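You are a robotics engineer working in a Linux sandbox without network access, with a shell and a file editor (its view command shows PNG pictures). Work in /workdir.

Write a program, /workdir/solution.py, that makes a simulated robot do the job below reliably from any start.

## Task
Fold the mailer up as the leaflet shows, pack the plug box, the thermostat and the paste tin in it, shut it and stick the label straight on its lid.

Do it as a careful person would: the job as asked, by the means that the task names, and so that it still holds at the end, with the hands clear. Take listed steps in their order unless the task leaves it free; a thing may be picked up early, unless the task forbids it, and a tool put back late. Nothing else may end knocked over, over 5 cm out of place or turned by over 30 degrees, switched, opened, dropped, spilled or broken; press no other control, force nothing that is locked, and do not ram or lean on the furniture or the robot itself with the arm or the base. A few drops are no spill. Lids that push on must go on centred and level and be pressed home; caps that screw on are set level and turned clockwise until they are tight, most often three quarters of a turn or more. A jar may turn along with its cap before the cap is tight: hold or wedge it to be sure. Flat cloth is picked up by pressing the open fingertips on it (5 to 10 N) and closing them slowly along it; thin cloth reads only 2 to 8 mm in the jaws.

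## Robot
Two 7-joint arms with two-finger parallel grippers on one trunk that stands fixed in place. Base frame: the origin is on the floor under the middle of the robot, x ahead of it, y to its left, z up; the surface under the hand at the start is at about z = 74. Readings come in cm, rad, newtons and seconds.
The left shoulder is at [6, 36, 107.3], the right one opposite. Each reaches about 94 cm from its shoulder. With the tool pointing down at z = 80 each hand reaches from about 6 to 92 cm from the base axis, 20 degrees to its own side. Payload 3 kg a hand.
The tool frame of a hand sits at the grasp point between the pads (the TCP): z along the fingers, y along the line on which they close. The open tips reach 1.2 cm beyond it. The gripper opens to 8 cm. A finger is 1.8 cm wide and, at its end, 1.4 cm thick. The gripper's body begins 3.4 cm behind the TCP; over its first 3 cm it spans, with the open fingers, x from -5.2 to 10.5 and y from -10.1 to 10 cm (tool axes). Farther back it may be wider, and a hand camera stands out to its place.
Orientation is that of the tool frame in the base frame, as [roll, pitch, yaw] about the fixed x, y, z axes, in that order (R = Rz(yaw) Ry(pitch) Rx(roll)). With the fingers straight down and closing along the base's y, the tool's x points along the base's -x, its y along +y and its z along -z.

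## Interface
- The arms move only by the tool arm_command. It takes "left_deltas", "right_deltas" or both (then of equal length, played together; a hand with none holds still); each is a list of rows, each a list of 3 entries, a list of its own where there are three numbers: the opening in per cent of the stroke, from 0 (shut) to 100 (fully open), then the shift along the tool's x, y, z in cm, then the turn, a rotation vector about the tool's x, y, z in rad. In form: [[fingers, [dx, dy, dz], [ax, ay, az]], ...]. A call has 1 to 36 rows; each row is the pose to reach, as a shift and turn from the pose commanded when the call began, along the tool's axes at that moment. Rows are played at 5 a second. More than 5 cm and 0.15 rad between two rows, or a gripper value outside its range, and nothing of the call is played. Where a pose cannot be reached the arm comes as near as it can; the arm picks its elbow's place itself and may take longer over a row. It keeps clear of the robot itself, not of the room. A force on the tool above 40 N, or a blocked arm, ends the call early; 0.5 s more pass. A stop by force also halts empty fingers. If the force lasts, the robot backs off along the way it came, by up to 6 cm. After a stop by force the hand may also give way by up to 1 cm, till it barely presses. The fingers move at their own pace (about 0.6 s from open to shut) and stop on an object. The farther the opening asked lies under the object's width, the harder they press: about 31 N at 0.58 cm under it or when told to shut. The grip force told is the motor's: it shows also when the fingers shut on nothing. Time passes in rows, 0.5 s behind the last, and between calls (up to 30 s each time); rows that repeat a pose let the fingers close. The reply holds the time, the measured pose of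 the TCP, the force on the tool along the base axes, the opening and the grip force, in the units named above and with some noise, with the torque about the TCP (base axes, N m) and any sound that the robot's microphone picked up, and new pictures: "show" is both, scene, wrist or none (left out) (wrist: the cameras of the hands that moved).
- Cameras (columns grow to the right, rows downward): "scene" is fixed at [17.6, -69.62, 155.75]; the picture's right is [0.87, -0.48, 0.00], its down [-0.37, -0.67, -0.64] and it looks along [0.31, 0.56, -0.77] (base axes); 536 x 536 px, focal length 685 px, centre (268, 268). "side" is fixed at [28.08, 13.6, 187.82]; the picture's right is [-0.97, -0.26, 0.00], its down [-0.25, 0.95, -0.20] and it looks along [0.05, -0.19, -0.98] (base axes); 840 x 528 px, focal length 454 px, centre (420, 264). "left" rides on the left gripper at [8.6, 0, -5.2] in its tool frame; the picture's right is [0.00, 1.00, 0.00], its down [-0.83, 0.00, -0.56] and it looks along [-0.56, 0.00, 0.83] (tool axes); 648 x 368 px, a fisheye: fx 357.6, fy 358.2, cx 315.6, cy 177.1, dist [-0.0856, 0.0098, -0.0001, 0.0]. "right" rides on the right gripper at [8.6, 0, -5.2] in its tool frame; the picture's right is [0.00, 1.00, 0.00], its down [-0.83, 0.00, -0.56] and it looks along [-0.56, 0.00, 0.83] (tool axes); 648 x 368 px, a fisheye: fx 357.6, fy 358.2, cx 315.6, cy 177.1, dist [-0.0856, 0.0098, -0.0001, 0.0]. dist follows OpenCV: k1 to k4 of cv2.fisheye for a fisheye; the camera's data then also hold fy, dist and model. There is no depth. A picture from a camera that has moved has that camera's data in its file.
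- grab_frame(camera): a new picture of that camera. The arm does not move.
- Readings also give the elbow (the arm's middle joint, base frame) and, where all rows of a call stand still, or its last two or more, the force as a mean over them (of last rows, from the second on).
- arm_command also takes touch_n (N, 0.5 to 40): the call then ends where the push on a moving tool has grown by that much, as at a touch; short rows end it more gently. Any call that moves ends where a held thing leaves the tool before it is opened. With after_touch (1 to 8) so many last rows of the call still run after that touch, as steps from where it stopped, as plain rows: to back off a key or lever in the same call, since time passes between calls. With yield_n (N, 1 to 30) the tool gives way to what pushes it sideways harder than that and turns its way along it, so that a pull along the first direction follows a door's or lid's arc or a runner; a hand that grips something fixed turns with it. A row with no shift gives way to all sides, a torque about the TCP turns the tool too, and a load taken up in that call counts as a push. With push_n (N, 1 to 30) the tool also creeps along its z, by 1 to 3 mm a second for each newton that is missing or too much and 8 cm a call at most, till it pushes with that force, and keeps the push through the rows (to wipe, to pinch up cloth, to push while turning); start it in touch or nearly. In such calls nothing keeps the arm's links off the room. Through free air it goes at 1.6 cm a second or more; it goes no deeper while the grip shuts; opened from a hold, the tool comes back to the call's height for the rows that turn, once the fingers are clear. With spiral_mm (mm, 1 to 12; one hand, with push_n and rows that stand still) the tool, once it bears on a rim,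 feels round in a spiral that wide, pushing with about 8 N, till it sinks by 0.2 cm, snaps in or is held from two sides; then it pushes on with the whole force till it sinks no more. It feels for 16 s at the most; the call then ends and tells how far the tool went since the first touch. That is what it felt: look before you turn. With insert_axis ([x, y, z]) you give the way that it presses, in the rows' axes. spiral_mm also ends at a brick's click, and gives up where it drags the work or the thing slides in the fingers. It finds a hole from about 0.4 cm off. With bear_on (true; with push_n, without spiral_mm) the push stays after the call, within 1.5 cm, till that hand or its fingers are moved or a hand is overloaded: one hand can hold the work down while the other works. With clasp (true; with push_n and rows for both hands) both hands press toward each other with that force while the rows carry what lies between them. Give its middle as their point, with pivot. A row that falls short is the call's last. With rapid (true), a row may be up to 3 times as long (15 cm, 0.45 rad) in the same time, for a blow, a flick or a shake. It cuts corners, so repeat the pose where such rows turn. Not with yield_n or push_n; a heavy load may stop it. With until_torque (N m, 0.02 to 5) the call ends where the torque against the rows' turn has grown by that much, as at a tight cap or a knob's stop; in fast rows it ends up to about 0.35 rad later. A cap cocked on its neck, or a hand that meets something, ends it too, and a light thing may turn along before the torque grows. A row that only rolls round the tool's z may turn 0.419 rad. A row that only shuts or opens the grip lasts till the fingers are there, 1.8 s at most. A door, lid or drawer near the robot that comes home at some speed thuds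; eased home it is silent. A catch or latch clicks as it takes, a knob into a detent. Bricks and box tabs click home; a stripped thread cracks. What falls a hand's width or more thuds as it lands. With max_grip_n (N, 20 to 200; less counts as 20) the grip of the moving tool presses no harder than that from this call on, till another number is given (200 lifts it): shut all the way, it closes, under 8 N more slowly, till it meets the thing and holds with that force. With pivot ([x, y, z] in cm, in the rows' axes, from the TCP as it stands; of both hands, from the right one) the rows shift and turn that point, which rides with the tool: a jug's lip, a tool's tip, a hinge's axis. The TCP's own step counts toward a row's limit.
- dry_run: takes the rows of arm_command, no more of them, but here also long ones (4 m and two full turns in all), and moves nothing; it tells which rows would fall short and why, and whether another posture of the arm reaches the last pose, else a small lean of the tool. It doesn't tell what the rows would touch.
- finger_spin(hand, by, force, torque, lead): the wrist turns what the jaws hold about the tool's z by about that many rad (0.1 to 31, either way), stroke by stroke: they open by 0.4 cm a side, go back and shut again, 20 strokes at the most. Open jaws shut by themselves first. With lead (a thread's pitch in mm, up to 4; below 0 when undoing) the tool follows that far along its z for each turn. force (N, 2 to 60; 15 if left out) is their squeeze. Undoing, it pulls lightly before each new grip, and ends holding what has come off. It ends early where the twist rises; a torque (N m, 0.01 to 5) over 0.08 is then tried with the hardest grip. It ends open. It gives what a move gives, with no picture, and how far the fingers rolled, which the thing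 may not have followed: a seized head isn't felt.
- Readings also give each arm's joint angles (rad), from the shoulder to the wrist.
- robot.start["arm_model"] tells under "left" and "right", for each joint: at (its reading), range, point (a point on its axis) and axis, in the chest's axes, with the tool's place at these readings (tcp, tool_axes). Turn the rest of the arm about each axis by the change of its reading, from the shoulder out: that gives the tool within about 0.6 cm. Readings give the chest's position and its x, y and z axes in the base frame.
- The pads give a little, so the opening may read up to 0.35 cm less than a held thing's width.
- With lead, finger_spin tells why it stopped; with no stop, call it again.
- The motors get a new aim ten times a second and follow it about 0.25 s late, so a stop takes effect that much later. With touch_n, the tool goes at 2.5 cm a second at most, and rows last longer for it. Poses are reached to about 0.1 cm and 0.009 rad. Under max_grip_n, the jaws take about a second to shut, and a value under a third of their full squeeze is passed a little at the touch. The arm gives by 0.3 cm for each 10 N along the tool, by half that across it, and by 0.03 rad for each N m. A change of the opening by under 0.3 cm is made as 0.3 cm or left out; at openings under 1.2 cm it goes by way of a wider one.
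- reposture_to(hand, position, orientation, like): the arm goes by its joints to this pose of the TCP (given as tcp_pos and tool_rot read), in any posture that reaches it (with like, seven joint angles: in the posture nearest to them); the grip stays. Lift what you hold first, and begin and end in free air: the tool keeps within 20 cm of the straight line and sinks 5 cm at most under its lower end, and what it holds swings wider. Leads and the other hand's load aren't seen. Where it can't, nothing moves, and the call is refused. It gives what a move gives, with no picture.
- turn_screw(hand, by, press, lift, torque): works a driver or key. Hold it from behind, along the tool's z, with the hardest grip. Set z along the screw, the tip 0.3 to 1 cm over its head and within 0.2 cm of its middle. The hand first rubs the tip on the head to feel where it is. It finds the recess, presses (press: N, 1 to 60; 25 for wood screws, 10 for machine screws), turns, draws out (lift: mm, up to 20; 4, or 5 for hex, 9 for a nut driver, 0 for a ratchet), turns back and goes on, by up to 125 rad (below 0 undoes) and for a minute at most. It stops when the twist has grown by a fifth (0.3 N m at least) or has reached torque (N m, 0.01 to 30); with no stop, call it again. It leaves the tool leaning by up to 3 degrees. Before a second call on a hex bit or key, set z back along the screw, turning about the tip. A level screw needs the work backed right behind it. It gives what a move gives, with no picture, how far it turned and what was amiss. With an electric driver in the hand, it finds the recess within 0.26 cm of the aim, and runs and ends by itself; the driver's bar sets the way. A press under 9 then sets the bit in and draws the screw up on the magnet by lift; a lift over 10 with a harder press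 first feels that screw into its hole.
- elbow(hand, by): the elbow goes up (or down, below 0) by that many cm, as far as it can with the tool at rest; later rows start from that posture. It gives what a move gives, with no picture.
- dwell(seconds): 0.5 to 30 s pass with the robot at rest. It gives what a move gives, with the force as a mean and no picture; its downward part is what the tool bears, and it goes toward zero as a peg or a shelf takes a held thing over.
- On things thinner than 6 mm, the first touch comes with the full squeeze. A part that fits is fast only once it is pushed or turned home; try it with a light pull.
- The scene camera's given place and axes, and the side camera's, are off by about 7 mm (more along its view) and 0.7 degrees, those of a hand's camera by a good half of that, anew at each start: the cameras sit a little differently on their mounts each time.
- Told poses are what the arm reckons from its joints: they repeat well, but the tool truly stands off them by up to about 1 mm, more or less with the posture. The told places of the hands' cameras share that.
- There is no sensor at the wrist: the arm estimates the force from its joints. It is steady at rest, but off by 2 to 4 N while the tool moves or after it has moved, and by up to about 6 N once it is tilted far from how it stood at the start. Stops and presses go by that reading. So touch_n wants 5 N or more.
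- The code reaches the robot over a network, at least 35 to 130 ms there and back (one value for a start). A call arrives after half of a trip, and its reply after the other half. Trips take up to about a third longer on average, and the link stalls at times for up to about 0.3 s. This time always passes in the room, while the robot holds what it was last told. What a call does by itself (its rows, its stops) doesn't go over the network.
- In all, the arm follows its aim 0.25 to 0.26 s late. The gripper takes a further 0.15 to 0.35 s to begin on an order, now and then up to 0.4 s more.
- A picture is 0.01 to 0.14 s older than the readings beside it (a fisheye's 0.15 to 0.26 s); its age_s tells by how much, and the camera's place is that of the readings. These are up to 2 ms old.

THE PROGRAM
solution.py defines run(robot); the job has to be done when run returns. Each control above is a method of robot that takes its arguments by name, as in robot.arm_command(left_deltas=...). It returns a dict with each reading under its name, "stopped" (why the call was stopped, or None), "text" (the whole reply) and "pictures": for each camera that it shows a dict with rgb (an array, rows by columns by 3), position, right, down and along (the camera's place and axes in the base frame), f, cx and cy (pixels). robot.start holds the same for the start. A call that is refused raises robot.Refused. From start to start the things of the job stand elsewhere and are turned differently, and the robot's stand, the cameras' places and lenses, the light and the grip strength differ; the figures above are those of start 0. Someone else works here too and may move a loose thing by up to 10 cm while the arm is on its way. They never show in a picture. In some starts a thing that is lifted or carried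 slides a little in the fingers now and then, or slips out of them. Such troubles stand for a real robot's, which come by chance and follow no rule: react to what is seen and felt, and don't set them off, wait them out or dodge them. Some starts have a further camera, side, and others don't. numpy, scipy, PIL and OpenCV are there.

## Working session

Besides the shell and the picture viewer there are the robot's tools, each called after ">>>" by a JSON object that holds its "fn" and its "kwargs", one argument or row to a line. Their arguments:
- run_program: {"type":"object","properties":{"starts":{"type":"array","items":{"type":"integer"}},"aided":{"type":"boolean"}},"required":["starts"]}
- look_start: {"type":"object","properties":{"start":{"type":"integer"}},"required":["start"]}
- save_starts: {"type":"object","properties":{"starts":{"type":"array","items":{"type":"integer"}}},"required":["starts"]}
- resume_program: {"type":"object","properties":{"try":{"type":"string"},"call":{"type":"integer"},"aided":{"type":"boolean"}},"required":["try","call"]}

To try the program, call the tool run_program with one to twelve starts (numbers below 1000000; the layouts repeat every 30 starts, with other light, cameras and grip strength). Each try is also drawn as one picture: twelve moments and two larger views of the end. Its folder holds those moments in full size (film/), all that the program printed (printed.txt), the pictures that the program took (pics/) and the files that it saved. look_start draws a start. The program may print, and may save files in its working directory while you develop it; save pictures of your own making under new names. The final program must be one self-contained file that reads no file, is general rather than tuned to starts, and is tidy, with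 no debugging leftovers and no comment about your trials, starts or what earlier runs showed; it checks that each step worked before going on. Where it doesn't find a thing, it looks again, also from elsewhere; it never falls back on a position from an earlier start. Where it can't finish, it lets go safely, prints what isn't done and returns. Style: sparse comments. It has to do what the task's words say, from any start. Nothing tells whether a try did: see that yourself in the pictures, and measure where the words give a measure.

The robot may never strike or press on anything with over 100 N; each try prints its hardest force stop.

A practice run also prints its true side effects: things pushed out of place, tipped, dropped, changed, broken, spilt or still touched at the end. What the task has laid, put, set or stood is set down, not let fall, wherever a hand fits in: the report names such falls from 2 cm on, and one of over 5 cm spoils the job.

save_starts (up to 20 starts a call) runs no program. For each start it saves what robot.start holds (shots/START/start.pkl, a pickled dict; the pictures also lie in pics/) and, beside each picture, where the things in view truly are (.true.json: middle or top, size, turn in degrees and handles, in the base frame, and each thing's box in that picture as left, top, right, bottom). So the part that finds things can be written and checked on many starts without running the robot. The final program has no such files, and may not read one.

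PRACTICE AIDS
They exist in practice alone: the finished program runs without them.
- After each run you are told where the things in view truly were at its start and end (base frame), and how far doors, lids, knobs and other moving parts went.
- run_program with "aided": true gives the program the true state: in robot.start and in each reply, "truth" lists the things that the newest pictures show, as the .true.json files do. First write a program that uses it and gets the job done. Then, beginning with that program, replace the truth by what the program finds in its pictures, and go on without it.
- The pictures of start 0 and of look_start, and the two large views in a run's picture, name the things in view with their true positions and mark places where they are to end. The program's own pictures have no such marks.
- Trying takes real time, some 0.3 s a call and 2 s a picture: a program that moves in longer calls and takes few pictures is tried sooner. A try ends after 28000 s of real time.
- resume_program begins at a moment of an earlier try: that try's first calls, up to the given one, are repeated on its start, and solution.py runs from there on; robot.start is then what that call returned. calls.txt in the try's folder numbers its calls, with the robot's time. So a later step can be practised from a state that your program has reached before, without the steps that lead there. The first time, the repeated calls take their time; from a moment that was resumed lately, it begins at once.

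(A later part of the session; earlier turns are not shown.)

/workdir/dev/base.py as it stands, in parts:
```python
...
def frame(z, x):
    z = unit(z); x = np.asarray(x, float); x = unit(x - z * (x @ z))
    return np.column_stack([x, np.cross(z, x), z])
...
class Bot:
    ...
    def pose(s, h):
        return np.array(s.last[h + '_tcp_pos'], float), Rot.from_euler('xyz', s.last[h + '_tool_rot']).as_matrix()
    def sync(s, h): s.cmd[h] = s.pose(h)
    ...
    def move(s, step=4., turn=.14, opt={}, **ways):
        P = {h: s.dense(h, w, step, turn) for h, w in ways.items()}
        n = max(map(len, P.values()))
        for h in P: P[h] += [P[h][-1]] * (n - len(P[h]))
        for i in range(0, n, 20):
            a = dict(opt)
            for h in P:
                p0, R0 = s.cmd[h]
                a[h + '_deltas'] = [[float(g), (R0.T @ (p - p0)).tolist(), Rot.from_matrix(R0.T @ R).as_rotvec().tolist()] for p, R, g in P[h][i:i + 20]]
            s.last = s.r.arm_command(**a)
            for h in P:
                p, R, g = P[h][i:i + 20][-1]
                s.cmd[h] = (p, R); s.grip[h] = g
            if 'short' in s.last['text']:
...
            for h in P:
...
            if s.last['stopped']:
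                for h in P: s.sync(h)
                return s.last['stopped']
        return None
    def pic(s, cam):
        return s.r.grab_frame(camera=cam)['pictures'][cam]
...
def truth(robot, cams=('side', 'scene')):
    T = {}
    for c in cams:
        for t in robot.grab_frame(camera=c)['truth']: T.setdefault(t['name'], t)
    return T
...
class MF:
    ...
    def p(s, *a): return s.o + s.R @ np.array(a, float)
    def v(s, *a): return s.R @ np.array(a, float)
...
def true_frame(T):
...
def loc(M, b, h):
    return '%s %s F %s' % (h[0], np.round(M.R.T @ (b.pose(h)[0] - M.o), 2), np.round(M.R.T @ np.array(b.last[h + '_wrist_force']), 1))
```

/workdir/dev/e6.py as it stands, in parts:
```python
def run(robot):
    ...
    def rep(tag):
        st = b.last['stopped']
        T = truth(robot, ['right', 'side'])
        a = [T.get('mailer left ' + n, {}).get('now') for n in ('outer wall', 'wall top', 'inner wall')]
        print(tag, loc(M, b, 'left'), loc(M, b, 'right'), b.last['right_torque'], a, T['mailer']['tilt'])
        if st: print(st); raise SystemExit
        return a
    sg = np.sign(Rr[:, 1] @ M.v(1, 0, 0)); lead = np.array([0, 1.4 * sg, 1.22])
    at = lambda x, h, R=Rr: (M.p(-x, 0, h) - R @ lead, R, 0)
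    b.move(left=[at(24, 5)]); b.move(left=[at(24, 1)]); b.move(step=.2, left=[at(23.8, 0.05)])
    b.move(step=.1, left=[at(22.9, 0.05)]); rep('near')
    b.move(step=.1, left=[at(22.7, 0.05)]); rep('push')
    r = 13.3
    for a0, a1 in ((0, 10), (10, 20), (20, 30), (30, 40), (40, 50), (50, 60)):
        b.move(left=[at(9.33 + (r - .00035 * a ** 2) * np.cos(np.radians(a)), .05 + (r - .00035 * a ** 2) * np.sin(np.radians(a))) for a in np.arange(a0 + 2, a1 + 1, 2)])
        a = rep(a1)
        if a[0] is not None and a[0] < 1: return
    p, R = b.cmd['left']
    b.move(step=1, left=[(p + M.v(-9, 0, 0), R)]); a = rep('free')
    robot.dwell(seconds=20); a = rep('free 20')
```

>>> {"fn": "resume_program", "kwargs": {
  "try": "006_start15",
  "call": 27,
  "aided": true
}}

```text
start 15: the program ran to its end; ended at 50 s after 17 calls; force stops 1, the hardest at 40 N; side effects: order box is still touched; picture: runs/015_start15/film.png
truly, at the start (base frame, cm): mailer middle [54.0, -5.3, 74.1], turned -83.0 degrees; plug box middle [47.8, 32.7, 74.9], turned -22.0 degrees; mailer inside top [54.4, -5.3, 74.3], turned -83.0 degrees; thermostat middle [82.0, 23.6, 76.2], turned 160.0 degrees; paste tin middle [58.5, 25.8, 75.2], turned 167.0 degrees; label middle [64.7, -35.7, 81.5], turned -121.0 degrees; label feeder middle [66.9, -37.0, 77.7], turned -121.0 degrees; mailer left inner wall middle [51.6, 14.3, 74.1], turned to 0.0 degrees (shut 90.0, open 0.0); mailer right inner wall middle [56.4, -24.9, 74.1], turned to 0.0 degrees (shut 90.0, open 0.0); mailer right wall top middle [56.0, -21.4, 74.1], turned to 0.0 degrees (shut 90.0, open 0.0); mailer right outer wall middle [55.5, -17.8, 74.1], turned to 0.0 degrees (shut 90.0, open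 0.0); mailer right back ear middle [64.6, -15.9, 74.1], turned to 0.0 degrees (shut 90.0, open 0.0); mailer left wall top middle [52.1, 10.8, 74.1], turned to 0.0 degrees (shut 90.0, open 0.0); mailer left outer wall middle [52.5, 7.2, 74.1], turned to 0.0 degrees (shut 90.0, open 0.0); mailer right front ear middle [46.2, -18.1, 74.1], turned to -0.0 degrees (shut 90.0, open 0.0); mailer right lid wing middle [73.9, -13.6, 74.1], turned to 0.0 degrees (shut 90.0, open 0.0)
truly, at the end (base frame, cm): mailer middle [54.7, -4.5, 74.1], turned -84.0 degrees; plug box middle [47.8, 32.7, 74.9], turned -22.0 degrees; mailer inside top [55.1, -4.5, 74.3], turned -84.0 degrees; thermostat middle [82.0, 23.6, 76.2], turned 160.0 degrees; paste tin middle [58.5, 25.8, 75.2], turned 167.0 degrees; label middle [64.7, -35.7, 81.5], turned -121.0 degrees; mailer left inner wall middle [52.5, 15.0, 74.3], turned to 0.9 degrees (shut 90.0, open 0.0); mailer left wall top middle [52.9, 11.5, 74.2], turned to 1.1 degrees (shut 90.0, open 0.0); mailer front wall middle [45.4, -5.6, 74.2], turned to 0.1 degrees (shut 90.0, open 0.0); mailer back wall middle [64.1, -3.5, 74.1], turned to -0.0 degrees (shut 90.0, open 0.0); mailer left outer wall middle [53.3, 8.0, 74.2], turned to 0.2 degrees (shut 90.0, open 0.0); mailer right outer wall middle [56.1, -17.1, 74.2], turned to 0.0 degrees (shut 90.0, open 0.0); mailer left front ear middle [44.2, 6.1, 74.2], turned to 0.0 degrees (shut 90.0, open 0.0); mailer left back ear middle [62.6, 8.2, 74.2], turned to 0.0 degrees (shut 90.0, open 0.0); mailer right front ear middle [46.8, -17.3, 74.2], turned to 0.0 degrees (shut 90.0, open 0.0); mailer right back ear middle [65.2, -15.2, 74.2], turned to 0.0 degrees (shut 90.0, open 0.0)
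truly, parts that move: mailer left inner wall turns from 90 (shut) to 0 (open) degrees: 0 at the start, 0 to 0.9 on the way, 0.9 at the end; mailer right inner wall turns from 90 (shut) to 0 (open) degrees: 0 at the start, 0 to 0 on the way, -0 at the end; mailer right wall top turns from 90 (shut) to 0 (open) degrees: 0 at the start, 0 to 0 on the way, -0 at the end; mailer right outer wall turns from 90 (shut) to 0 (open) degrees: 0 at the start, 0 to 0 on the way, 0 at the end; mailer right back ear turns from 90 (shut) to 0 (open) degrees: 0 at the start, 0 to 0 on the way, 0 at the end; mailer left wall top turns from 90 (shut) to 0 (open) degrees: 0 at the start, 0 to 1.1 on the way, 1.1 at the end; mailer left outer wall turns from 90 (shut) to 0 (open) degrees: 0 at the start, 0 to 0.2 on the way, 0.2 at the end; mailer right front ear turns from 90 (shut) to 0 (open) degrees: -0 at the start, -0 to -0 on the way, 0 at the end
hold r [-0.05  0.04  1.58] F [-0.2 -5.8 16.9] None
near l [-24.35   0.06   1.21] F [-0.9 -1.   0. ] r [-0.04  0.05  1.61] F [-1.7 -2.2  2.9] [-0.07, -0.1, -0.14] [0.0, 0.0, 0.0] 0
push l [-24.13   0.04   1.24] F [-2.3 -0.9 -0.1] r [-0.03  0.06  1.62] F [-1.1 -1.9  2.6] [-0.05, -0.09, -0.16] [0.0, 0.0, 0.0] 0
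10 l [-23.81   0.1    3.57] F [ 0.5 -0.5 -1.1] r [-0.05  0.04  1.62] F [-1.4 -2.1  2.5] [-0.05, -0.08, -0.14] [0.2, 1.1, 0.9] 0
```

```bash
cd /workdir; python3 - <<'EOF'
s=open('dev/base.py').read()
s=s.replace("    def pic(s, cam):","""    def settle(s, h, p, R, tol=.03, n=4):
        for _ in range(n):
            e = p - s.pose(h)[0]
            if np.abs(e).max() < tol: break
            st = s.move(step=.15, **{h: [(s.cmd[h][0] + e * .9, R)]})
            if st: return st
    def pic(s, cam):""")
s=s.replace("""                for h in P: s.sync(h)
""","""                for h in P: s.sync(h)
                print('STOP', s.last['stopped'][:90], [s.last[h + '_tcp_pos'] for h in P])
""")
open('dev/base.py','w').write(s)
s=open('dev/e6.py').read()
s=s.replace("b.move(step=.2, left=[at(23.8, 0.05)])","b.move(step=.2, left=[at(23.3, 0.25)]); b.settle('left', *at(23.3, .1)[:2])")
s=s.replace("""    b.move(step=.1, left=[at(22.9, 0.05)]); rep('near')
    b.move(step=.1, left=[at(22.7, 0.05)]); rep('push')""","""    off = b.cmd['left'][0] - b.pose('left')[0]; off[:2] = 0
    at0 = at; at = lambda x, h: (at0(x, h)[0] + off, Rr, 0)
    b.move(step=.1, left=[at(22.9, 0.1)]); rep('near')
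    b.move(step=.1, left=[at(22.6, 0.1)]); rep('push')""").replace(".05 + (r",".1 + (r").replace("r = 13.3","r = 13.25")
open('dev/e6.py','w').write(s)
EOF
cat dev/base.py dev/e6.py > solution.py
```

```text
(no output)
```

>>> {"fn": "resume_program", "kwargs": {
  "try": "006_start15",
  "call": 27,
  "aided": true
}}

```text
start 15: the program ran to its end; ended at 85 s after 42 calls; force stops 0; side effects: order box is still touched; picture: runs/016_start15/film.png
truly, at the start (base frame, cm): mailer middle [54.0, -5.3, 74.1], turned -83.0 degrees; plug box middle [47.8, 32.7, 74.9], turned -22.0 degrees; mailer inside top [54.4, -5.3, 74.3], turned -83.0 degrees; thermostat middle [82.0, 23.6, 76.2], turned 160.0 degrees; paste tin middle [58.5, 25.8, 75.2], turned 167.0 degrees; label middle [64.7, -35.7, 81.5], turned -121.0 degrees; label feeder middle [66.9, -37.0, 77.7], turned -121.0 degrees; mailer left inner wall middle [51.6, 14.3, 74.1], turned to 0.0 degrees (shut 90.0, open 0.0); mailer right inner wall middle [56.4, -24.9, 74.1], turned to 0.0 degrees (shut 90.0, open 0.0); mailer right wall top middle [56.0, -21.4, 74.1], turned to 0.0 degrees (shut 90.0, open 0.0); mailer right outer wall middle [55.5, -17.8, 74.1], turned to 0.0 degrees (shut 90.0, open 0.0); mailer right back ear middle [64.6, -15.9, 74.1], turned to 0.0 degrees (shut 90.0, open 0.0); mailer left wall top middle [52.1, 10.8, 74.1], turned to 0.0 degrees (shut 90.0, open 0.0); mailer left outer wall middle [52.5, 7.2, 74.1], turned to 0.0 degrees (shut 90.0, open 0.0); mailer right front ear middle [46.2, -18.1, 74.1], turned to -0.0 degrees (shut 90.0, open 0.0); mailer right lid wing middle [73.9, -13.6, 74.1], turned to 0.0 degrees (shut 90.0, open 0.0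)
truly, at the end (base frame, cm): mailer middle [54.6, -4.2, 74.1], turned -84.0 degrees; plug box middle [47.8, 32.7, 74.9], turned -22.0 degrees; mailer inside top [55.0, -4.2, 74.3], turned -84.0 degrees; thermostat middle [82.0, 23.6, 76.2], turned 160.0 degrees; paste tin middle [58.5, 25.8, 75.2], turned 167.0 degrees; label middle [64.7, -35.7, 81.5], turned -121.0 degrees; mailer back wall middle [64.0, -3.2, 74.1], turned to 0.0 degrees (shut 90.0, open 0.0); mailer front wall middle [45.3, -5.2, 74.2], turned to 0.1 degrees (shut 90.0, open 0.0); mailer left inner wall middle [52.5, 15.4, 74.7], turned to -1.5 degrees (shut 90.0, open 0.0); mailer left outer wall middle [53.3, 8.3, 74.3], turned to 2.6 degrees (shut 90.0, open 0.0); mailer right outer wall middle [56.0, -16.7, 74.2], turned to 0.0 degrees (shut 90.0, open 0.0); mailer left wall top middle [52.9, 11.9, 74.5], turned to 3.1 degrees (shut 90.0, open 0.0); mailer left back ear middle [62.6, 8.5, 74.2], turned to 0.0 degrees (shut 90.0, open 0.0); mailer right back ear middle [65.1, -14.9, 74.2], turned to 0.0 degrees (shut 90.0, open 0.0); mailer left front ear middle [44.1, 6.4, 74.2], turned to 0.0 degrees (shut 90.0, open 0.0); mailer right front ear middle [46.7, -16.9, 74.2], turned to 0.0 degrees (shut 90.0, open 0.0)
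truly, parts that move: mailer left inner wall turns from 90 (shut) to 0 (open) degrees: 0 at the start, -1.6 to 13.3 on the way, -1.5 at the end; mailer right inner wall turns from 90 (shut) to 0 (open) degrees: 0 at the start, 0 to 0 on the way, -0 at the end; mailer right wall top turns from 90 (shut) to 0 (open) degrees: 0 at the start, 0 to 0 on the way, -0 at the end; mailer right outer wall turns from 90 (shut) to 0 (open) degrees: 0 at the start, 0 to 0 on the way, 0 at the end; mailer right back ear turns from 90 (shut) to 0 (open) degrees: 0 at the start, 0 to 0 on the way, 0 at the end; mailer left wall top turns from 90 (shut) to 0 (open) degrees: 0 at the start, 0 to 14.2 on the way, 3.1 at the end; mailer left outer wall turns from 90 (shut) to 0 (open) degrees: 0 at the start, 0 to 15.8 on the way, 2.6 at the end; mailer right front ear turns from 90 (shut) to 0 (open) degrees: -0 at the start, -0 to -0 on the way, 0 at the end
hold r [-0.03  0.07  1.59] F [ 0.  -5.1 17.3] None
near l [-24.32  -0.11   1.34] F [-0.4 -0.6 -0.9] r [-0.04  0.08  1.59] F [-0.2 -4.2 15.1] [0.04, 0.2, -0.02] [0.0, 0.0, 0.0] 0
push l [-24.17  -0.13   1.38] F [-4.1 -1.4  1.1] r [-0.04  0.08  1.59] F [-0.3 -3.9 14.9] [0.02, 0.21, 0.0] [0.0, -0.0, -0.0] 0
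10 l [-23.87  -0.14   3.63] F [-5.4  0.3 -1.9] r [-0.03  0.09  1.59] F [-0.1 -4.2 15.6] [0.01, 0.21, 0.03] [4.6, 5.4, 5.1] 0
20 l [-23.23  -0.16   5.81] F [-2.9  1.9 -1.7] r [-0.03  0.09  1.59] F [-0.3 -3.7 14.6] [0.02, 0.23, 0.01] [10.9, 9.0, 8.3] 0
30 l [-22.08  -0.14   7.79] F [-3.1 -0.8 -0.7] r [-0.03  0.09  1.59] F [-0.2 -4.  15.1] [0.01, 0.23, 0.02] [15.8, 14.2, 13.3] 0
40 l [-20.48  -0.17   9.53] F [ 0.2 -0.4 -1.6] r [-0.03  0.09  1.59] F [ 0.9 -3.5 17.3] [-0.01, 0.22, 0.07] [2.6, 3.0, -1.6] 0
50 l [-18.71  -0.17  10.83] F [-1.  -0.7 -1.6] r [-0.03  0.09  1.59] F [ 0.6 -2.8 16.3] [-0.02, 0.25, 0.05] [2.6, 3.0, -1.6] 0
60 l [-16.73  -0.13  11.74] F [-0.1 -0.1 -1.1] r [-0.02  0.1   1.59] F [ 0.6 -2.3 15. ] [0.01, 0.23, 0.06] [2.6, 3.0, -1.6] 0
free l [-25.76  -0.19  11.73] F [ 1.   0.1 -0.9] r [-0.02  0.1   1.59] F [ 1.1 -2.8 16.7] [-0.03, 0.27, 0.08] [2.6, 3.0, -1.6] 0
free 20 l [-25.76  -0.19  11.73] F [ 1.   0.1 -0.9] r [-0.02  0.1   1.59] F [ 1.1 -2.8 16.7] [-0.03, 0.27, 0.08] [2.6, 3.1, -1.5] 0
```

```bash
cd /workdir; tail -1 runs/016_start15/calls.txt; cat > dev/e7.py <<'EOF'
def run(robot):
    b = Bot(robot)
    M = true_frame(truth(robot, ['side']))
    def rep(tag):
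        st = b.last['stopped']
        T = truth(robot, ['right', 'side'])
        a = [T.get('mailer left ' + n, {}).get('now') for n in ('outer wall', 'wall top', 'inner wall')]
        print(tag, loc(M, b, 'left'), loc(M, b, 'right'), a, T['mailer']['tilt'])
        if st: print(st); raise SystemExit
        return a
    def Rt(t): t = np.radians(t); return frame(M.v(np.sin(t), 0, -np.cos(t)), M.v(1, 0, 0))
    lead = np.array([.9, 0, 1.22])
    at = lambda x, h, t=10: (M.p(-x, 0, h) - Rt(t) @ lead, Rt(t), 0)
    b.move(left=[at(26, 12, 0)]); b.move(left=[at(23.6, 1.5)]); b.move(step=.2, left=[at(23.4, .6)]); b.settle('left', *at(23.4, .45)[:2])
    b.move(step=.2, left=[at(22.5, .45)]); rep('push')
    b.move(step=.3, left=[at(22., 1.5, 20), at(21, 2.5, 35)]); rep('up')
    b.move(step=.5, left=[at(17, 2.5, 55)]); rep('under')
    b.move(step=.5, left=[at(14.5, 2.8, 60)]); rep('under')
    arc = lambda a0, a1: [at(9.33 + 5.3 * np.cos(a) + .15 * np.sin(a), .15 + 5.3 * np.sin(a), 60 + max(0, np.degrees(a) - 45) * .5) for a in np.radians(np.linspace(a0, a1, 8))]
    for top in (45, 60, 75, 90):
        b.move(left=arc(30, top)); rep('to %d' % top)
        b.move(left=arc(top, 30) + [at(15, 2, 60)]); rep('   free')
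    robot.dwell(seconds=20); a = rep('free 20')
EOF
cat dev/base.py dev/e7.py > solution.py
```

```text
69 84.8 s grab_frame
```

>>> {"fn": "resume_program", "kwargs": {
  "try": "016_start15",
  "call": 69,
  "aided": true
}}

```text
start 15: the program ran to its end; ended at 99 s after 17 calls; force stops 1, the hardest at 40 N; side effects: order box is still touched; order box left inner is still touched; picture: runs/017_start15/film.png
truly, at the start (base frame, cm): mailer middle [54.0, -5.3, 74.1], turned -83.0 degrees; plug box middle [47.8, 32.7, 74.9], turned -22.0 degrees; mailer inside top [54.4, -5.3, 74.3], turned -83.0 degrees; thermostat middle [82.0, 23.6, 76.2], turned 160.0 degrees; paste tin middle [58.5, 25.8, 75.2], turned 167.0 degrees; label middle [64.7, -35.7, 81.5], turned -121.0 degrees; label feeder middle [66.9, -37.0, 77.7], turned -121.0 degrees; mailer left inner wall middle [51.6, 14.3, 74.1], turned to 0.0 degrees (shut 90.0, open 0.0); mailer right inner wall middle [56.4, -24.9, 74.1], turned to 0.0 degrees (shut 90.0, open 0.0); mailer right wall top middle [56.0, -21.4, 74.1], turned to 0.0 degrees (shut 90.0, open 0.0); mailer right outer wall middle [55.5, -17.8, 74.1], turned to 0.0 degrees (shut 90.0, open 0.0); mailer right back ear middle [64.6, -15.9, 74.1], turned to 0.0 degrees (shut 90.0, open 0.0); mailer left wall top middle [52.1, 10.8, 74.1], turned to 0.0 degrees (shut 90.0, open 0.0); mailer left outer wall middle [52.5, 7.2, 74.1], turned to 0.0 degrees (shut 90.0, open 0.0); mailer right front ear middle [46.2, -18.1, 74.1], turned to -0.0 degrees (shut 90.0, open 0.0); mailer right lid wing middle [73.9, -13.6, 74.1], turned to 0.0 degrees (shut 90.0, open 0.0)
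truly, at the end (base frame, cm): mailer middle [54.9, -5.2, 74.2], turned -83.0 degrees; mailer inside top [55.3, -5.1, 74.3], turned -83.0 degrees; thermostat middle [82.0, 23.6, 76.2], turned 160.0 degrees; paste tin middle [58.5, 25.8, 75.2], turned 167.0 degrees; label middle [64.7, -35.7, 81.5], turned -121.0 degrees; mailer left inner wall middle [52.7, 14.0, 76.7], turned to 3.4 degrees (shut 90.0, open 0.0); mailer left wall top middle [53.1, 10.8, 75.4], turned to 8.7 degrees (shut 90.0, open 0.0); mailer front wall middle [45.6, -6.2, 74.2], turned to 0.1 degrees (shut 90.0, open 0.0); mailer back wall middle [64.3, -4.1, 74.2], turned to 0.0 degrees (shut 90.0, open 0.0); mailer left outer wall middle [53.5, 7.3, 74.7], turned to 10.2 degrees (shut 90.0, open 0.0); mailer right outer wall middle [56.3, -17.7, 74.2], turned to 0.1 degrees (shut 90.0, open 0.0); mailer left front ear middle [44.4, 5.4, 74.2], turned to 0.0 degrees (shut 90.0, open 0.0); mailer left back ear middle [62.8, 7.6, 74.2], turned to 0.0 degrees (shut 90.0, open 0.0); mailer right front ear middle [47.0, -17.9, 74.2], turned to 0.4 degrees (shut 90.0, open 0.0); mailer right back ear middle [65.5, -15.8, 74.2], turned to 0.4 degrees (shut 90.0, open 0.0); mailer right wall top middle [56.8, -21.2, 74.2], turned to 0.0 degrees (shut 90.0, open 0.0)
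truly, parts that move: mailer left inner wall turns from 90 (shut) to 0 (open) degrees: 0 at the start, -1.6 to 13.3 on the way, 3.4 at the end; mailer right inner wall turns from 90 (shut) to 0 (open) degrees: 0 at the start, 0 to 0 on the way, -0 at the end; mailer right wall top turns from 90 (shut) to 0 (open) degrees: 0 at the start, 0 to 0 on the way, 0 at the end; mailer right outer wall turns from 90 (shut) to 0 (open) degrees: 0 at the start, 0 to 0.2 on the way, 0.1 at the end; mailer right back ear turns from 90 (shut) to 0 (open) degrees: 0 at the start, 0 to 0.4 on the way, 0.4 at the end; mailer left wall top turns from 90 (shut) to 0 (open) degrees: 0 at the start, 0 to 14.2 on the way, 8.7 at the end; mailer left outer wall turns from 90 (shut) to 0 (open) degrees: 0 at the start, 0 to 15.8 on the way, 10.2 at the end; mailer right front ear turns from 90 (shut) to 0 (open) degrees: -0 at the start, -0 to 0.4 on the way, 0.4 at the end
push l [-23.78   0.1    1.52] F [-4.7 -1.4  0. ] r [0.02 0.08 1.56] F [ 0.9 -2.8 16.5] [2.3, 3.5, -1.4] 0
up l [-22.41   0.03   3.01] F [ 1.9 -0.4 -2.7] r [0.12 0.06 1.58] F [ 3.2 -3.5 16.9] [9.4, 9.7, 4.3] 0
STOP stopped in row 4 (right hand): the force on the tool passed its limit at 40 N (the reading [[52.34, 17.42, 76.87]]
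under l [-21.74   0.1    2.87] F [ 2.3 -0.9 -3.9] r [0.12 0.08 1.61] F [-0.9 -0.4  0.1] [10.2, 8.7, 3.4] 0
stopped in row 4 (right hand): the force on the tool passed its limit at 40 N (the readings are from after the stop); the commanded pose is now the measured one
```

```bash
cd /workdir; python3 - <<'EOF'
s=open('dev/e7.py').read()
a=s.index("    b.move(step=.5, left=[at(17, 2.5, 55)])")
s=s[:a]+'''    def curl(f, t):
        f = np.radians(f); return at(9.33 + 6.5 * np.cos(f) + .69 * np.cos(2 * f) + 5.2 * np.cos(3 * f) + .15 * np.sin(3 * f), 6.5 * np.sin(f) + .69 * np.sin(2 * f) + 5.2 * np.sin(3 * f), t)
    b.move(step=.5, left=[curl(f, 35 + (f - 9) * 1.5) for f in range(10, 24, 2)]); rep('curl 22')
    b.move(step=.7, left=[curl(f, 55) for f in range(24, 34, 2)]); rep('curl 32')
    b.move(step=1, left=[curl(f, 55) for f in range(32, 12, -2)]); rep('free')
    Rs = Rt(70)
    pt = lambda a, r=5.3: at(9.33 + r * np.cos(np.radians(a)) + .15 * np.sin(np.radians(a)), .15 + r * np.sin(np.radians(a)), 72)
    b.move(step=1, left=[curl(f, 55) for f in range(14, 34, 2)]); a = rep('curl 32')
    p = b.cmd['left'][0]
    b.move(step=.7, left=[(p + M.v(2, 0, .3), Rt(55)), (p + M.v(4, 0, -.5), Rt(55))]); a = rep('more')
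    b.move(step=1, left=[(p + M.v(0, 0, 0), Rt(55)), (p + M.v(-8, 0, -2), Rt(55))]); a = rep('free')
    b.move(step=1, left=[at(21, 4.5, 72)])
    for top in (60, 75, 90, 100):
        b.move(step=1, left=[pt(a) for a in np.linspace(45, top, 6)]); rep('to %d' % top)
        b.move(step=1, left=[pt(a) for a in np.linspace(top, 45, 4)] + [at(17, 4, 72)]); rep('   free')
    robot.dwell(seconds=20); a = rep('free 20')
'''
open('dev/e7.py','w').write(s)
EOF
cat dev/base.py dev/e7.py > solution.py
```

```text
(no output)
```

>>> {"fn": "resume_program", "kwargs": {
  "try": "016_start15",
  "call": 69,
  "aided": true
}}

```text
start 15: the program ran to its end; ended at 120 s after 36 calls; force stops 1, the hardest at 40 N; side effects: order box is still touched; order box left side is still touched; picture: runs/018_start15/film.png
truly, at the start (base frame, cm): mailer middle [54.0, -5.3, 74.1], turned -83.0 degrees; plug box middle [47.8, 32.7, 74.9], turned -22.0 degrees; mailer inside top [54.4, -5.3, 74.3], turned -83.0 degrees; thermostat middle [82.0, 23.6, 76.2], turned 160.0 degrees; paste tin middle [58.5, 25.8, 75.2], turned 167.0 degrees; label middle [64.7, -35.7, 81.5], turned -121.0 degrees; label feeder middle [66.9, -37.0, 77.7], turned -121.0 degrees; mailer left inner wall middle [51.6, 14.3, 74.1], turned to 0.0 degrees (shut 90.0, open 0.0); mailer right inner wall middle [56.4, -24.9, 74.1], turned to 0.0 degrees (shut 90.0, open 0.0); mailer right wall top middle [56.0, -21.4, 74.1], turned to 0.0 degrees (shut 90.0, open 0.0); mailer right outer wall middle [55.5, -17.8, 74.1], turned to 0.0 degrees (shut 90.0, open 0.0); mailer right back ear middle [64.6, -15.9, 74.1], turned to 0.0 degrees (shut 90.0, open 0.0); mailer left wall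 top middle [52.1, 10.8, 74.1], turned to 0.0 degrees (shut 90.0, open 0.0); mailer left outer wall middle [52.5, 7.2, 74.1], turned to 0.0 degrees (shut 90.0, open 0.0); mailer right front ear middle [46.2, -18.1, 74.1], turned to -0.0 degrees (shut 90.0, open 0.0); mailer right lid wing middle [73.9, -13.6, 74.1], turned to 0.0 degrees (shut 90.0, open 0.0)
truly, at the end (base frame, cm): mailer middle [54.7, -4.4, 74.1], turned -84.0 degrees; plug box middle [47.8, 32.7, 74.9], turned -22.0 degrees; mailer inside top [55.1, -4.3, 74.3], turned -84.0 degrees; thermostat middle [82.0, 23.6, 76.2], turned 160.0 degrees; paste tin middle [58.5, 25.8, 75.2], turned 167.0 degrees; label middle [64.7, -35.7, 81.5], turned -121.0 degrees; mailer left wall top middle [53.1, 10.1, 78.6], turned to 6.0 degrees (shut 90.0, open 0.0); mailer left inner wall middle [52.9, 12.5, 81.1], turned to 1.2 degrees (shut 90.0, open 0.0); mailer left outer wall middle [53.4, 7.4, 76.2], turned to 39.8 degrees (shut 90.0, open 0.0); mailer back wall middle [64.1, -3.3, 74.1], turned to -0.0 degrees (shut 90.0, open 0.0); mailer front wall middle [45.4, -5.4, 74.2], turned to 0.1 degrees (shut 90.0, open 0.0); mailer left back ear middle [62.6, 8.3, 74.2], turned to 0.0 degrees (shut 90.0, open 0.0); mailer left front ear middle [44.2, 6.3, 74.2], turned to 0.0 degrees (shut 90.0, open 0.0); mailer right outer wall middle [56.1, -16.9, 74.2], turned to 0.0 degrees (shut 90.0, open 0.0); mailer right back ear middle [65.2, -15.0, 74.2], turned to 0.0 degrees (shut 90.0, open 0.0); mailer right front ear middle [46.8, -17.0, 74.2], turned to 0.0 degrees (shut 90.0, open 0.0)
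truly, parts that move: mailer left inner wall turns from 90 (shut) to 0 (open) degrees: 0 at the start, -1.5 to 10 on the way, 1.2 at the end; mailer right inner wall turns from 90 (shut) to 0 (open) degrees: 0 at the start, 0 to 0 on the way, 0 at the end; mailer right wall top turns from 90 (shut) to 0 (open) degrees: 0 at the start, 0 to 0 on the way, 0 at the end; mailer right outer wall turns from 90 (shut) to 0 (open) degrees: 0 at the start, 0 to 0 on the way, 0 at the end; mailer right back ear turns from 90 (shut) to 0 (open) degrees: 0 at the start, 0 to 0 on the way, 0 at the end; mailer left wall top turns from 90 (shut) to 0 (open) degrees: 0 at the start, 0 to 15.9 on the way, 6 at the end; mailer left outer wall turns from 90 (shut) to 0 (open) degrees: 0 at the start, 0 to 77.5 on the way, 39.8 at the end; mailer right front ear turns from 90 (shut) to 0 (open) degrees: -0 at the start, -0 to -0 on the way, 0 at the end
push l [-2.376e+01  1.000e-02  1.500e+00] F [-3.4 -1.9 -0.1] r [0.01 0.08 1.56] F [ 1.1 -3.  17. ] [2.6, 3.5, -1.4] 0
up l [-22.64   0.07   3.05] F [-2.4 -1.8 -1.2] r [0.1  0.11 1.59] F [ 3.6 -3.6 17.3] [2.7, 15.7, 9.9] 0
curl 22 l [-19.62   0.02   7.64] F [ 2.3 -1.1 -4.6] r [0.1  0.11 1.59] F [ 3.3 -3.1 17.8] [31.7, 13.6, 7.3] 0
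curl 32 l [-16.32   0.11   9.23] F [ 1.2 -0.  -3.3] r [0.09 0.11 1.59] F [ 1.8 -1.7 16.8] [51.6, 13.1, 6.7] 0
free l [-21.7    0.03   5.34] F [ 3.4 -0.5 -3.2] r [0.09 0.11 1.59] F [ 2.2 -2.1 17.6] [23.1, 6.2, 1.4] 0
curl 32 l [-16.27   0.14   9.23] F [ 0.  -0.7 -4.1] r [0.09 0.11 1.59] F [ 1.6 -1.5 16.5] [54.3, 9.7, 3.6] 0
more l [-12.26   0.1    8.74] F [ 0.5 -0.7 -3.9] r [0.09 0.11 1.59] F [ 1.5 -1.7 16.8] [77.5, 9.4, 3.5] 0
free l [-24.27   0.     7.21] F [ 2.7 -1.4 -1.6] r [0.08 0.11 1.59] F [ 1.9 -1.3 16.6] [35.4, 6.2, 1.4] 0
STOP stopped in row 9 (left hand): the force on the tool passed its limit at 40 N (the readings [[53.05, 11.18, 77.52]]
to 60 l [-15.46   0.12   3.52] F [ 3.   0.4 -4.6] r [0.12 0.09 1.61] F [-0.8 -1.2  0.8] [39.8, 6.0, 1.2] 0
stopped in row 9 (left hand): the force on the tool passed its limit at 40 N (the readings are from after the stop); the commanded pose is now the measured one
```

```bash
cd /workdir; tail -8 runs/018_start15/calls.txt; cat > dev/e8.py <<'EOF'
def run(robot):
    np.set_printoptions(suppress=True)
    b = Bot(robot)
    M = true_frame(truth(robot, ['side']))
    def rep(tag):
        st = b.last['stopped']
        T = truth(robot, ['side'])
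        if 'mailer left outer wall' not in T: T = truth(robot, ['right', 'left', 'scene'])
        a = [T.get('mailer left ' + n, {}).get('now') for n in ('outer wall', 'wall top', 'inner wall')]
        print(tag, loc(M, b, 'left'), a, T['mailer']['tilt'], T['mailer']['centre'])
        if st: print(st); raise SystemExit
        return a
    def Rt(t): t = np.radians(t); return frame(M.v(np.sin(t), 0, -np.cos(t)), M.v(1, 0, 0))
    lead = np.array([.9, 0, 1.22])
    at = lambda x, h, t=10: (M.p(-x, 0, h) - Rt(t) @ lead, Rt(t), 0)
    def pt(a, r=5.5):
        t = np.interp(a, [100, 180], [55, 5]); a = np.radians(a)
        return at(9.33 + r * np.cos(a) + .15 * np.sin(a), .15 + r * np.sin(a) - .15 * np.cos(a), t)
    rep('now')
    Rh = frame(M.v(-.2, 0, -1), M.v(0, -1, 0))
    b.move(right=[(M.p(0, 0, 6), b.cmd['right'][1]), (M.p(8, -3, 16), Rh, 0), (M.p(13, -8, 16), Rh, 0)])
    Rh = frame(M.v(0, -.3, -1), M.v(0, -1, 0))
    Rh = frame(M.v(0, .3, -1), M.v(1, 0, 0))
    b.move(right=[(M.p(10, -2, 10), Rh, 100), (M.p(10, -2, 4), Rh, 100)]); 
    Rh = frame(M.v(-.25, 0, -1), M.v(1, 0, 0))
    b.move(right=[(M.p(8.5, 0, 3), Rh, 100), (M.p(8.5, 0, 2.2), Rh, 100)]); b.move(step=.1, right=[(M.p(8.5, 0, 1.7), Rh)])
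    b.move(right=[(M.p(8.5, 0, 1.7), Rh)] * 8, opt=dict(push_n=12, bear_on=True, insert_axis=(Rh.T @ [0, 0, -1]).tolist()))
    rep('hold')
    b.move(step=1, left=[pt(40, 9), pt(55, 8.5), pt(65, 7), pt(75, 5.5)]); rep('75')
    for top, dw in ((90, 0), (90, 20), (110, 0), (130, 0), (150, 0), (170, 0), (170, 20)):
        b.move(step=1, left=[pt(a) for a in np.arange(80, top + 1, 10)])
        if dw: robot.dwell(seconds=dw)
        rep('to %d' % top)
        b.move(step=1.5, left=[pt(a) for a in np.arange(top, 69, -10)] + [pt(60, 7), pt(50, 9), pt(35, 12)]); rep('   free')
        b.move(step=1.5, left=[pt(50, 9), pt(60, 7), pt(70)])
EOF
cat dev/base.py dev/e8.py > solution.py
```

```text
98 112.2 s grab_frame
99 115.6 s arm_command
100 115.7 s grab_frame
101 115.8 s grab_frame
102 117.2 s arm_command
103 119.5 s arm_command
104 119.6 s grab_frame
105 119.7 s grab_frame
```

```bash
cd /workdir; ls; ls dev; cat dev/base.py; cat dev/e8.py
```

```text
dev
pics
runs
shots
solution.py
start0
base.py
e1.py
e2.py
e3.py
e4.py
e5.py
e6.py
e7.py
e8.py
geo.py
import numpy as np, cv2, pickle
from scipy.spatial.transform import Rotation as Rot

def unit(v):
    v = np.asarray(v, float); return v / np.linalg.norm(v)
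def rv(v): return Rot.from_rotvec(np.asarray(v, float)).as_matrix()
def frame(z, x):
    z = unit(z); x = np.asarray(x, float); x = unit(x - z * (x @ z))
    return np.column_stack([x, np.cross(z, x), z])
DOWN = frame([0, 0, -1], [-1, 0, 0])

class Bot:
    def __init__(s, robot):
        s.r = robot; s.last = robot.start; s.cmd = {}; s.grip = {}
        for h in ('left', 'right'):
            s.cmd[h] = s.pose(h); s.grip[h] = min(100., s.last[h + '_grip_width'] / 8 * 100)
    def pose(s, h):
        return np.array(s.last[h + '_tcp_pos'], float), Rot.from_euler('xyz', s.last[h + '_tool_rot']).as_matrix()
    def sync(s, h): s.cmd[h] = s.pose(h)
    def dense(s, h, way, step, turn):
        out = []; p0, R0 = s.cmd[h]; g = s.grip[h]
        for w in way:
            p, R = np.asarray(w[0], float), w[1]
            if len(w) > 2: g = w[2]
            r = Rot.from_matrix(R0.T @ R).as_rotvec()
            n = max(1, int(np.ceil(max(np.linalg.norm(p - p0) / step, np.linalg.norm(r) / turn))))
            out += [(p0 + (p - p0) * k / n, R0 @ rv(r * k / n), g) for k in range(1, n + 1)]
            p0, R0 = p, R
        return out
    def move(s, step=4., turn=.14, opt={}, **ways):
        P = {h: s.dense(h, w, step, turn) for h, w in ways.items()}
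        n = max(map(len, P.values()))
        for h in P: P[h] += [P[h][-1]] * (n - len(P[h]))
        for i in range(0, n, 20):
            a = dict(opt)
            for h in P:
                p0, R0 = s.cmd[h]
                a[h + '_deltas'] = [[float(g), (R0.T @ (p - p0)).tolist(), Rot.from_matrix(R0.T @ R).as_rotvec().tolist()] for p, R, g in P[h][i:i + 20]]
            s.last = s.r.arm_command(**a)
            for h in P:
                p, R, g = P[h][i:i + 20][-1]
                s.cmd[h] = (p, R); s.grip[h] = g
            if 'short' in s.last['text']:
                print([l for l in s.last['text'].split('\n') if 'short' in l])
            for h in P:
                if np.linalg.norm(s.pose(h)[0] - s.cmd[h][0]) > 1.2: s.sync(h)
            if s.last['stopped']:
                for h in P: s.sync(h)
                print('STOP', s.last['stopped'][:90], [s.last[h + '_tcp_pos'] for h in P])
                return s.last['stopped']
        return None
    def settle(s, h, p, R, tol=.03, n=4):
        for _ in range(n):
            e = p - s.pose(h)[0]
            if np.abs(e).max() < tol: break
            st = s.move(step=.15, **{h: [(s.cmd[h][0] + e * .9, R)]})
            if st: return st
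    def pic(s, cam):
        return s.r.grab_frame(camera=cam)['pictures'][cam]
CAM_P = np.array([8.6, 0, -5.2]); CAM_A = np.array([-.56, 0, .83])
def cam_pose(eye, target, up):
    a = unit(np.array(target, float) - eye); d = -np.array(up, float); d = unit(d - a * (d @ a)); r = np.cross(d, a)
    C = np.column_stack([r, d, a]); Ct = np.column_stack([[0, 1, 0], unit([-.83, 0, -.56]), unit(CAM_A)])
    R = C @ Ct.T
    return np.array(eye, float) - R @ CAM_P, R

def truth(robot, cams=('side', 'scene')):
    T = {}
    for c in cams:
        for t in robot.grab_frame(camera=c)['truth']: T.setdefault(t['name'], t)
    return T
def angles(T):
    ab = lambda n: ''.join(w[0] for w in n.split()[1:]).upper() if len(n.split()) > 2 else 'LID'
    m = T.get('mailer', {})
    return '%s y%s t%s | ' % (m.get('centre'), m.get('yaw'), m.get('tilt')) + ' '.join('%s=%d' % (ab(n), t['now']) for n, t in sorted(T.items()) if 'now' in t)
class MF:
    def __init__(s, xy, yaw, z=74.):
        s.o = np.array([xy[0], xy[1], z]); s.R = rv([0, 0, np.radians(yaw)])
    def p(s, *a): return s.o + s.R @ np.array(a, float)
    def v(s, *a): return s.R @ np.array(a, float)
def brief(b, h):
    L = b.last
    return '%s pos %s F %s w %s %s' % (h, L[h + '_tcp_pos'], L[h + '_wrist_force'], L[h + '_grip_width'], L['stopped'] or '')
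PIV = {'front wall': (0, -6.14), 'back wall': (0, 6.14), 'left outer wall': (-9.33, 0), 'right outer wall': (9.33, 0),
       'left wall top': (-15.83, 0), 'right wall top': (15.83, 0), 'left inner wall': (-16.52, 0), 'right inner wall': (16.52, 0),
       'lid': (0, 12.65), 'tuck flap': (0, 24.63), 'left lid wing': (-8.22, 18.48), 'right lid wing': (8.22, 18.48),
       'left back ear': (-9, 9.48), 'right back ear': (9, 9.48), 'left front ear': (-9, -9.48), 'right front ear': (9, -9.48)}
def true_frame(T):
    A = [(0, 0)]; B = [T['mailer']['centre'][:2]]
    for n, q in PIV.items():
        t = T.get('mailer ' + n)
        if t and t['pivot'][2] < 74.35: A.append(q); B.append(t['pivot'][:2])
    A = np.array(A, float) @ [1, 1j]; B = np.array(B, float) @ [1, 1j]
    y0 = np.radians(T['mailer']['yaw'])
    r = np.sum((B - B.mean()) * np.conj(A - A.mean())) + 30 * np.exp(1j * y0); r /= abs(r)
    o = B.mean() - r * A.mean()
    return MF((o.real, o.imag), np.degrees(np.angle(r)))
def loc(M, b, h):
    return '%s %s F %s' % (h[0], np.round(M.R.T @ (b.pose(h)[0] - M.o), 2), np.round(M.R.T @ np.array(b.last[h + '_wrist_force']), 1))
def run(robot):
    np.set_printoptions(suppress=True)
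    b = Bot(robot)
    M = true_frame(truth(robot, ['side']))
    def rep(tag):
        st = b.last['stopped']
        T = truth(robot, ['side'])
        if 'mailer left outer wall' not in T: T = truth(robot, ['right', 'left', 'scene'])
        a = [T.get('mailer left ' + n, {}).get('now') for n in ('outer wall', 'wall top', 'inner wall')]
        print(tag, loc(M, b, 'left'), a, T['mailer']['tilt'], T['mailer']['centre'])
        if st: print(st); raise SystemExit
        return a
    def Rt(t): t = np.radians(t); return frame(M.v(np.sin(t), 0, -np.cos(t)), M.v(1, 0, 0))
    lead = np.array([.9, 0, 1.22])
    at = lambda x, h, t=10: (M.p(-x, 0, h) - Rt(t) @ lead, Rt(t), 0)
    def pt(a, r=5.5):
        t = np.interp(a, [100, 180], [55, 5]); a = np.radians(a)
        return at(9.33 + r * np.cos(a) + .15 * np.sin(a), .15 + r * np.sin(a) - .15 * np.cos(a), t)
    rep('now')
    Rh = frame(M.v(-.2, 0, -1), M.v(0, -1, 0))
    b.move(right=[(M.p(0, 0, 6), b.cmd['right'][1]), (M.p(8, -3, 16), Rh, 0), (M.p(13, -8, 16), Rh, 0)])
    Rh = frame(M.v(0, -.3, -1), M.v(0, -1, 0))
    Rh = frame(M.v(0, .3, -1), M.v(1, 0, 0))
    b.move(right=[(M.p(10, -2, 10), Rh, 100), (M.p(10, -2, 4), Rh, 100)]); 
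    Rh = frame(M.v(-.25, 0, -1), M.v(1, 0, 0))
    b.move(right=[(M.p(8.5, 0, 3), Rh, 100), (M.p(8.5, 0, 2.2), Rh, 100)]); b.move(step=.1, right=[(M.p(8.5, 0, 1.7), Rh)])
    b.move(right=[(M.p(8.5, 0, 1.7), Rh)] * 8, opt=dict(push_n=12, bear_on=True, insert_axis=(Rh.T @ [0, 0, -1]).tolist()))
    rep('hold')
    b.move(step=1, left=[pt(40, 9), pt(55, 8.5), pt(65, 7), pt(75, 5.5)]); rep('75')
    for top, dw in ((90, 0), (90, 20), (110, 0), (130, 0), (150, 0), (170, 0), (170, 20)):
        b.move(step=1, left=[pt(a) for a in np.arange(80, top + 1, 10)])
        if dw: robot.dwell(seconds=dw)
        rep('to %d' % top)
        b.move(step=1.5, left=[pt(a) for a in np.arange(top, 69, -10)] + [pt(60, 7), pt(50, 9), pt(35, 12)]); rep('   free')
        b.move(step=1.5, left=[pt(50, 9), pt(60, 7), pt(70)])
```

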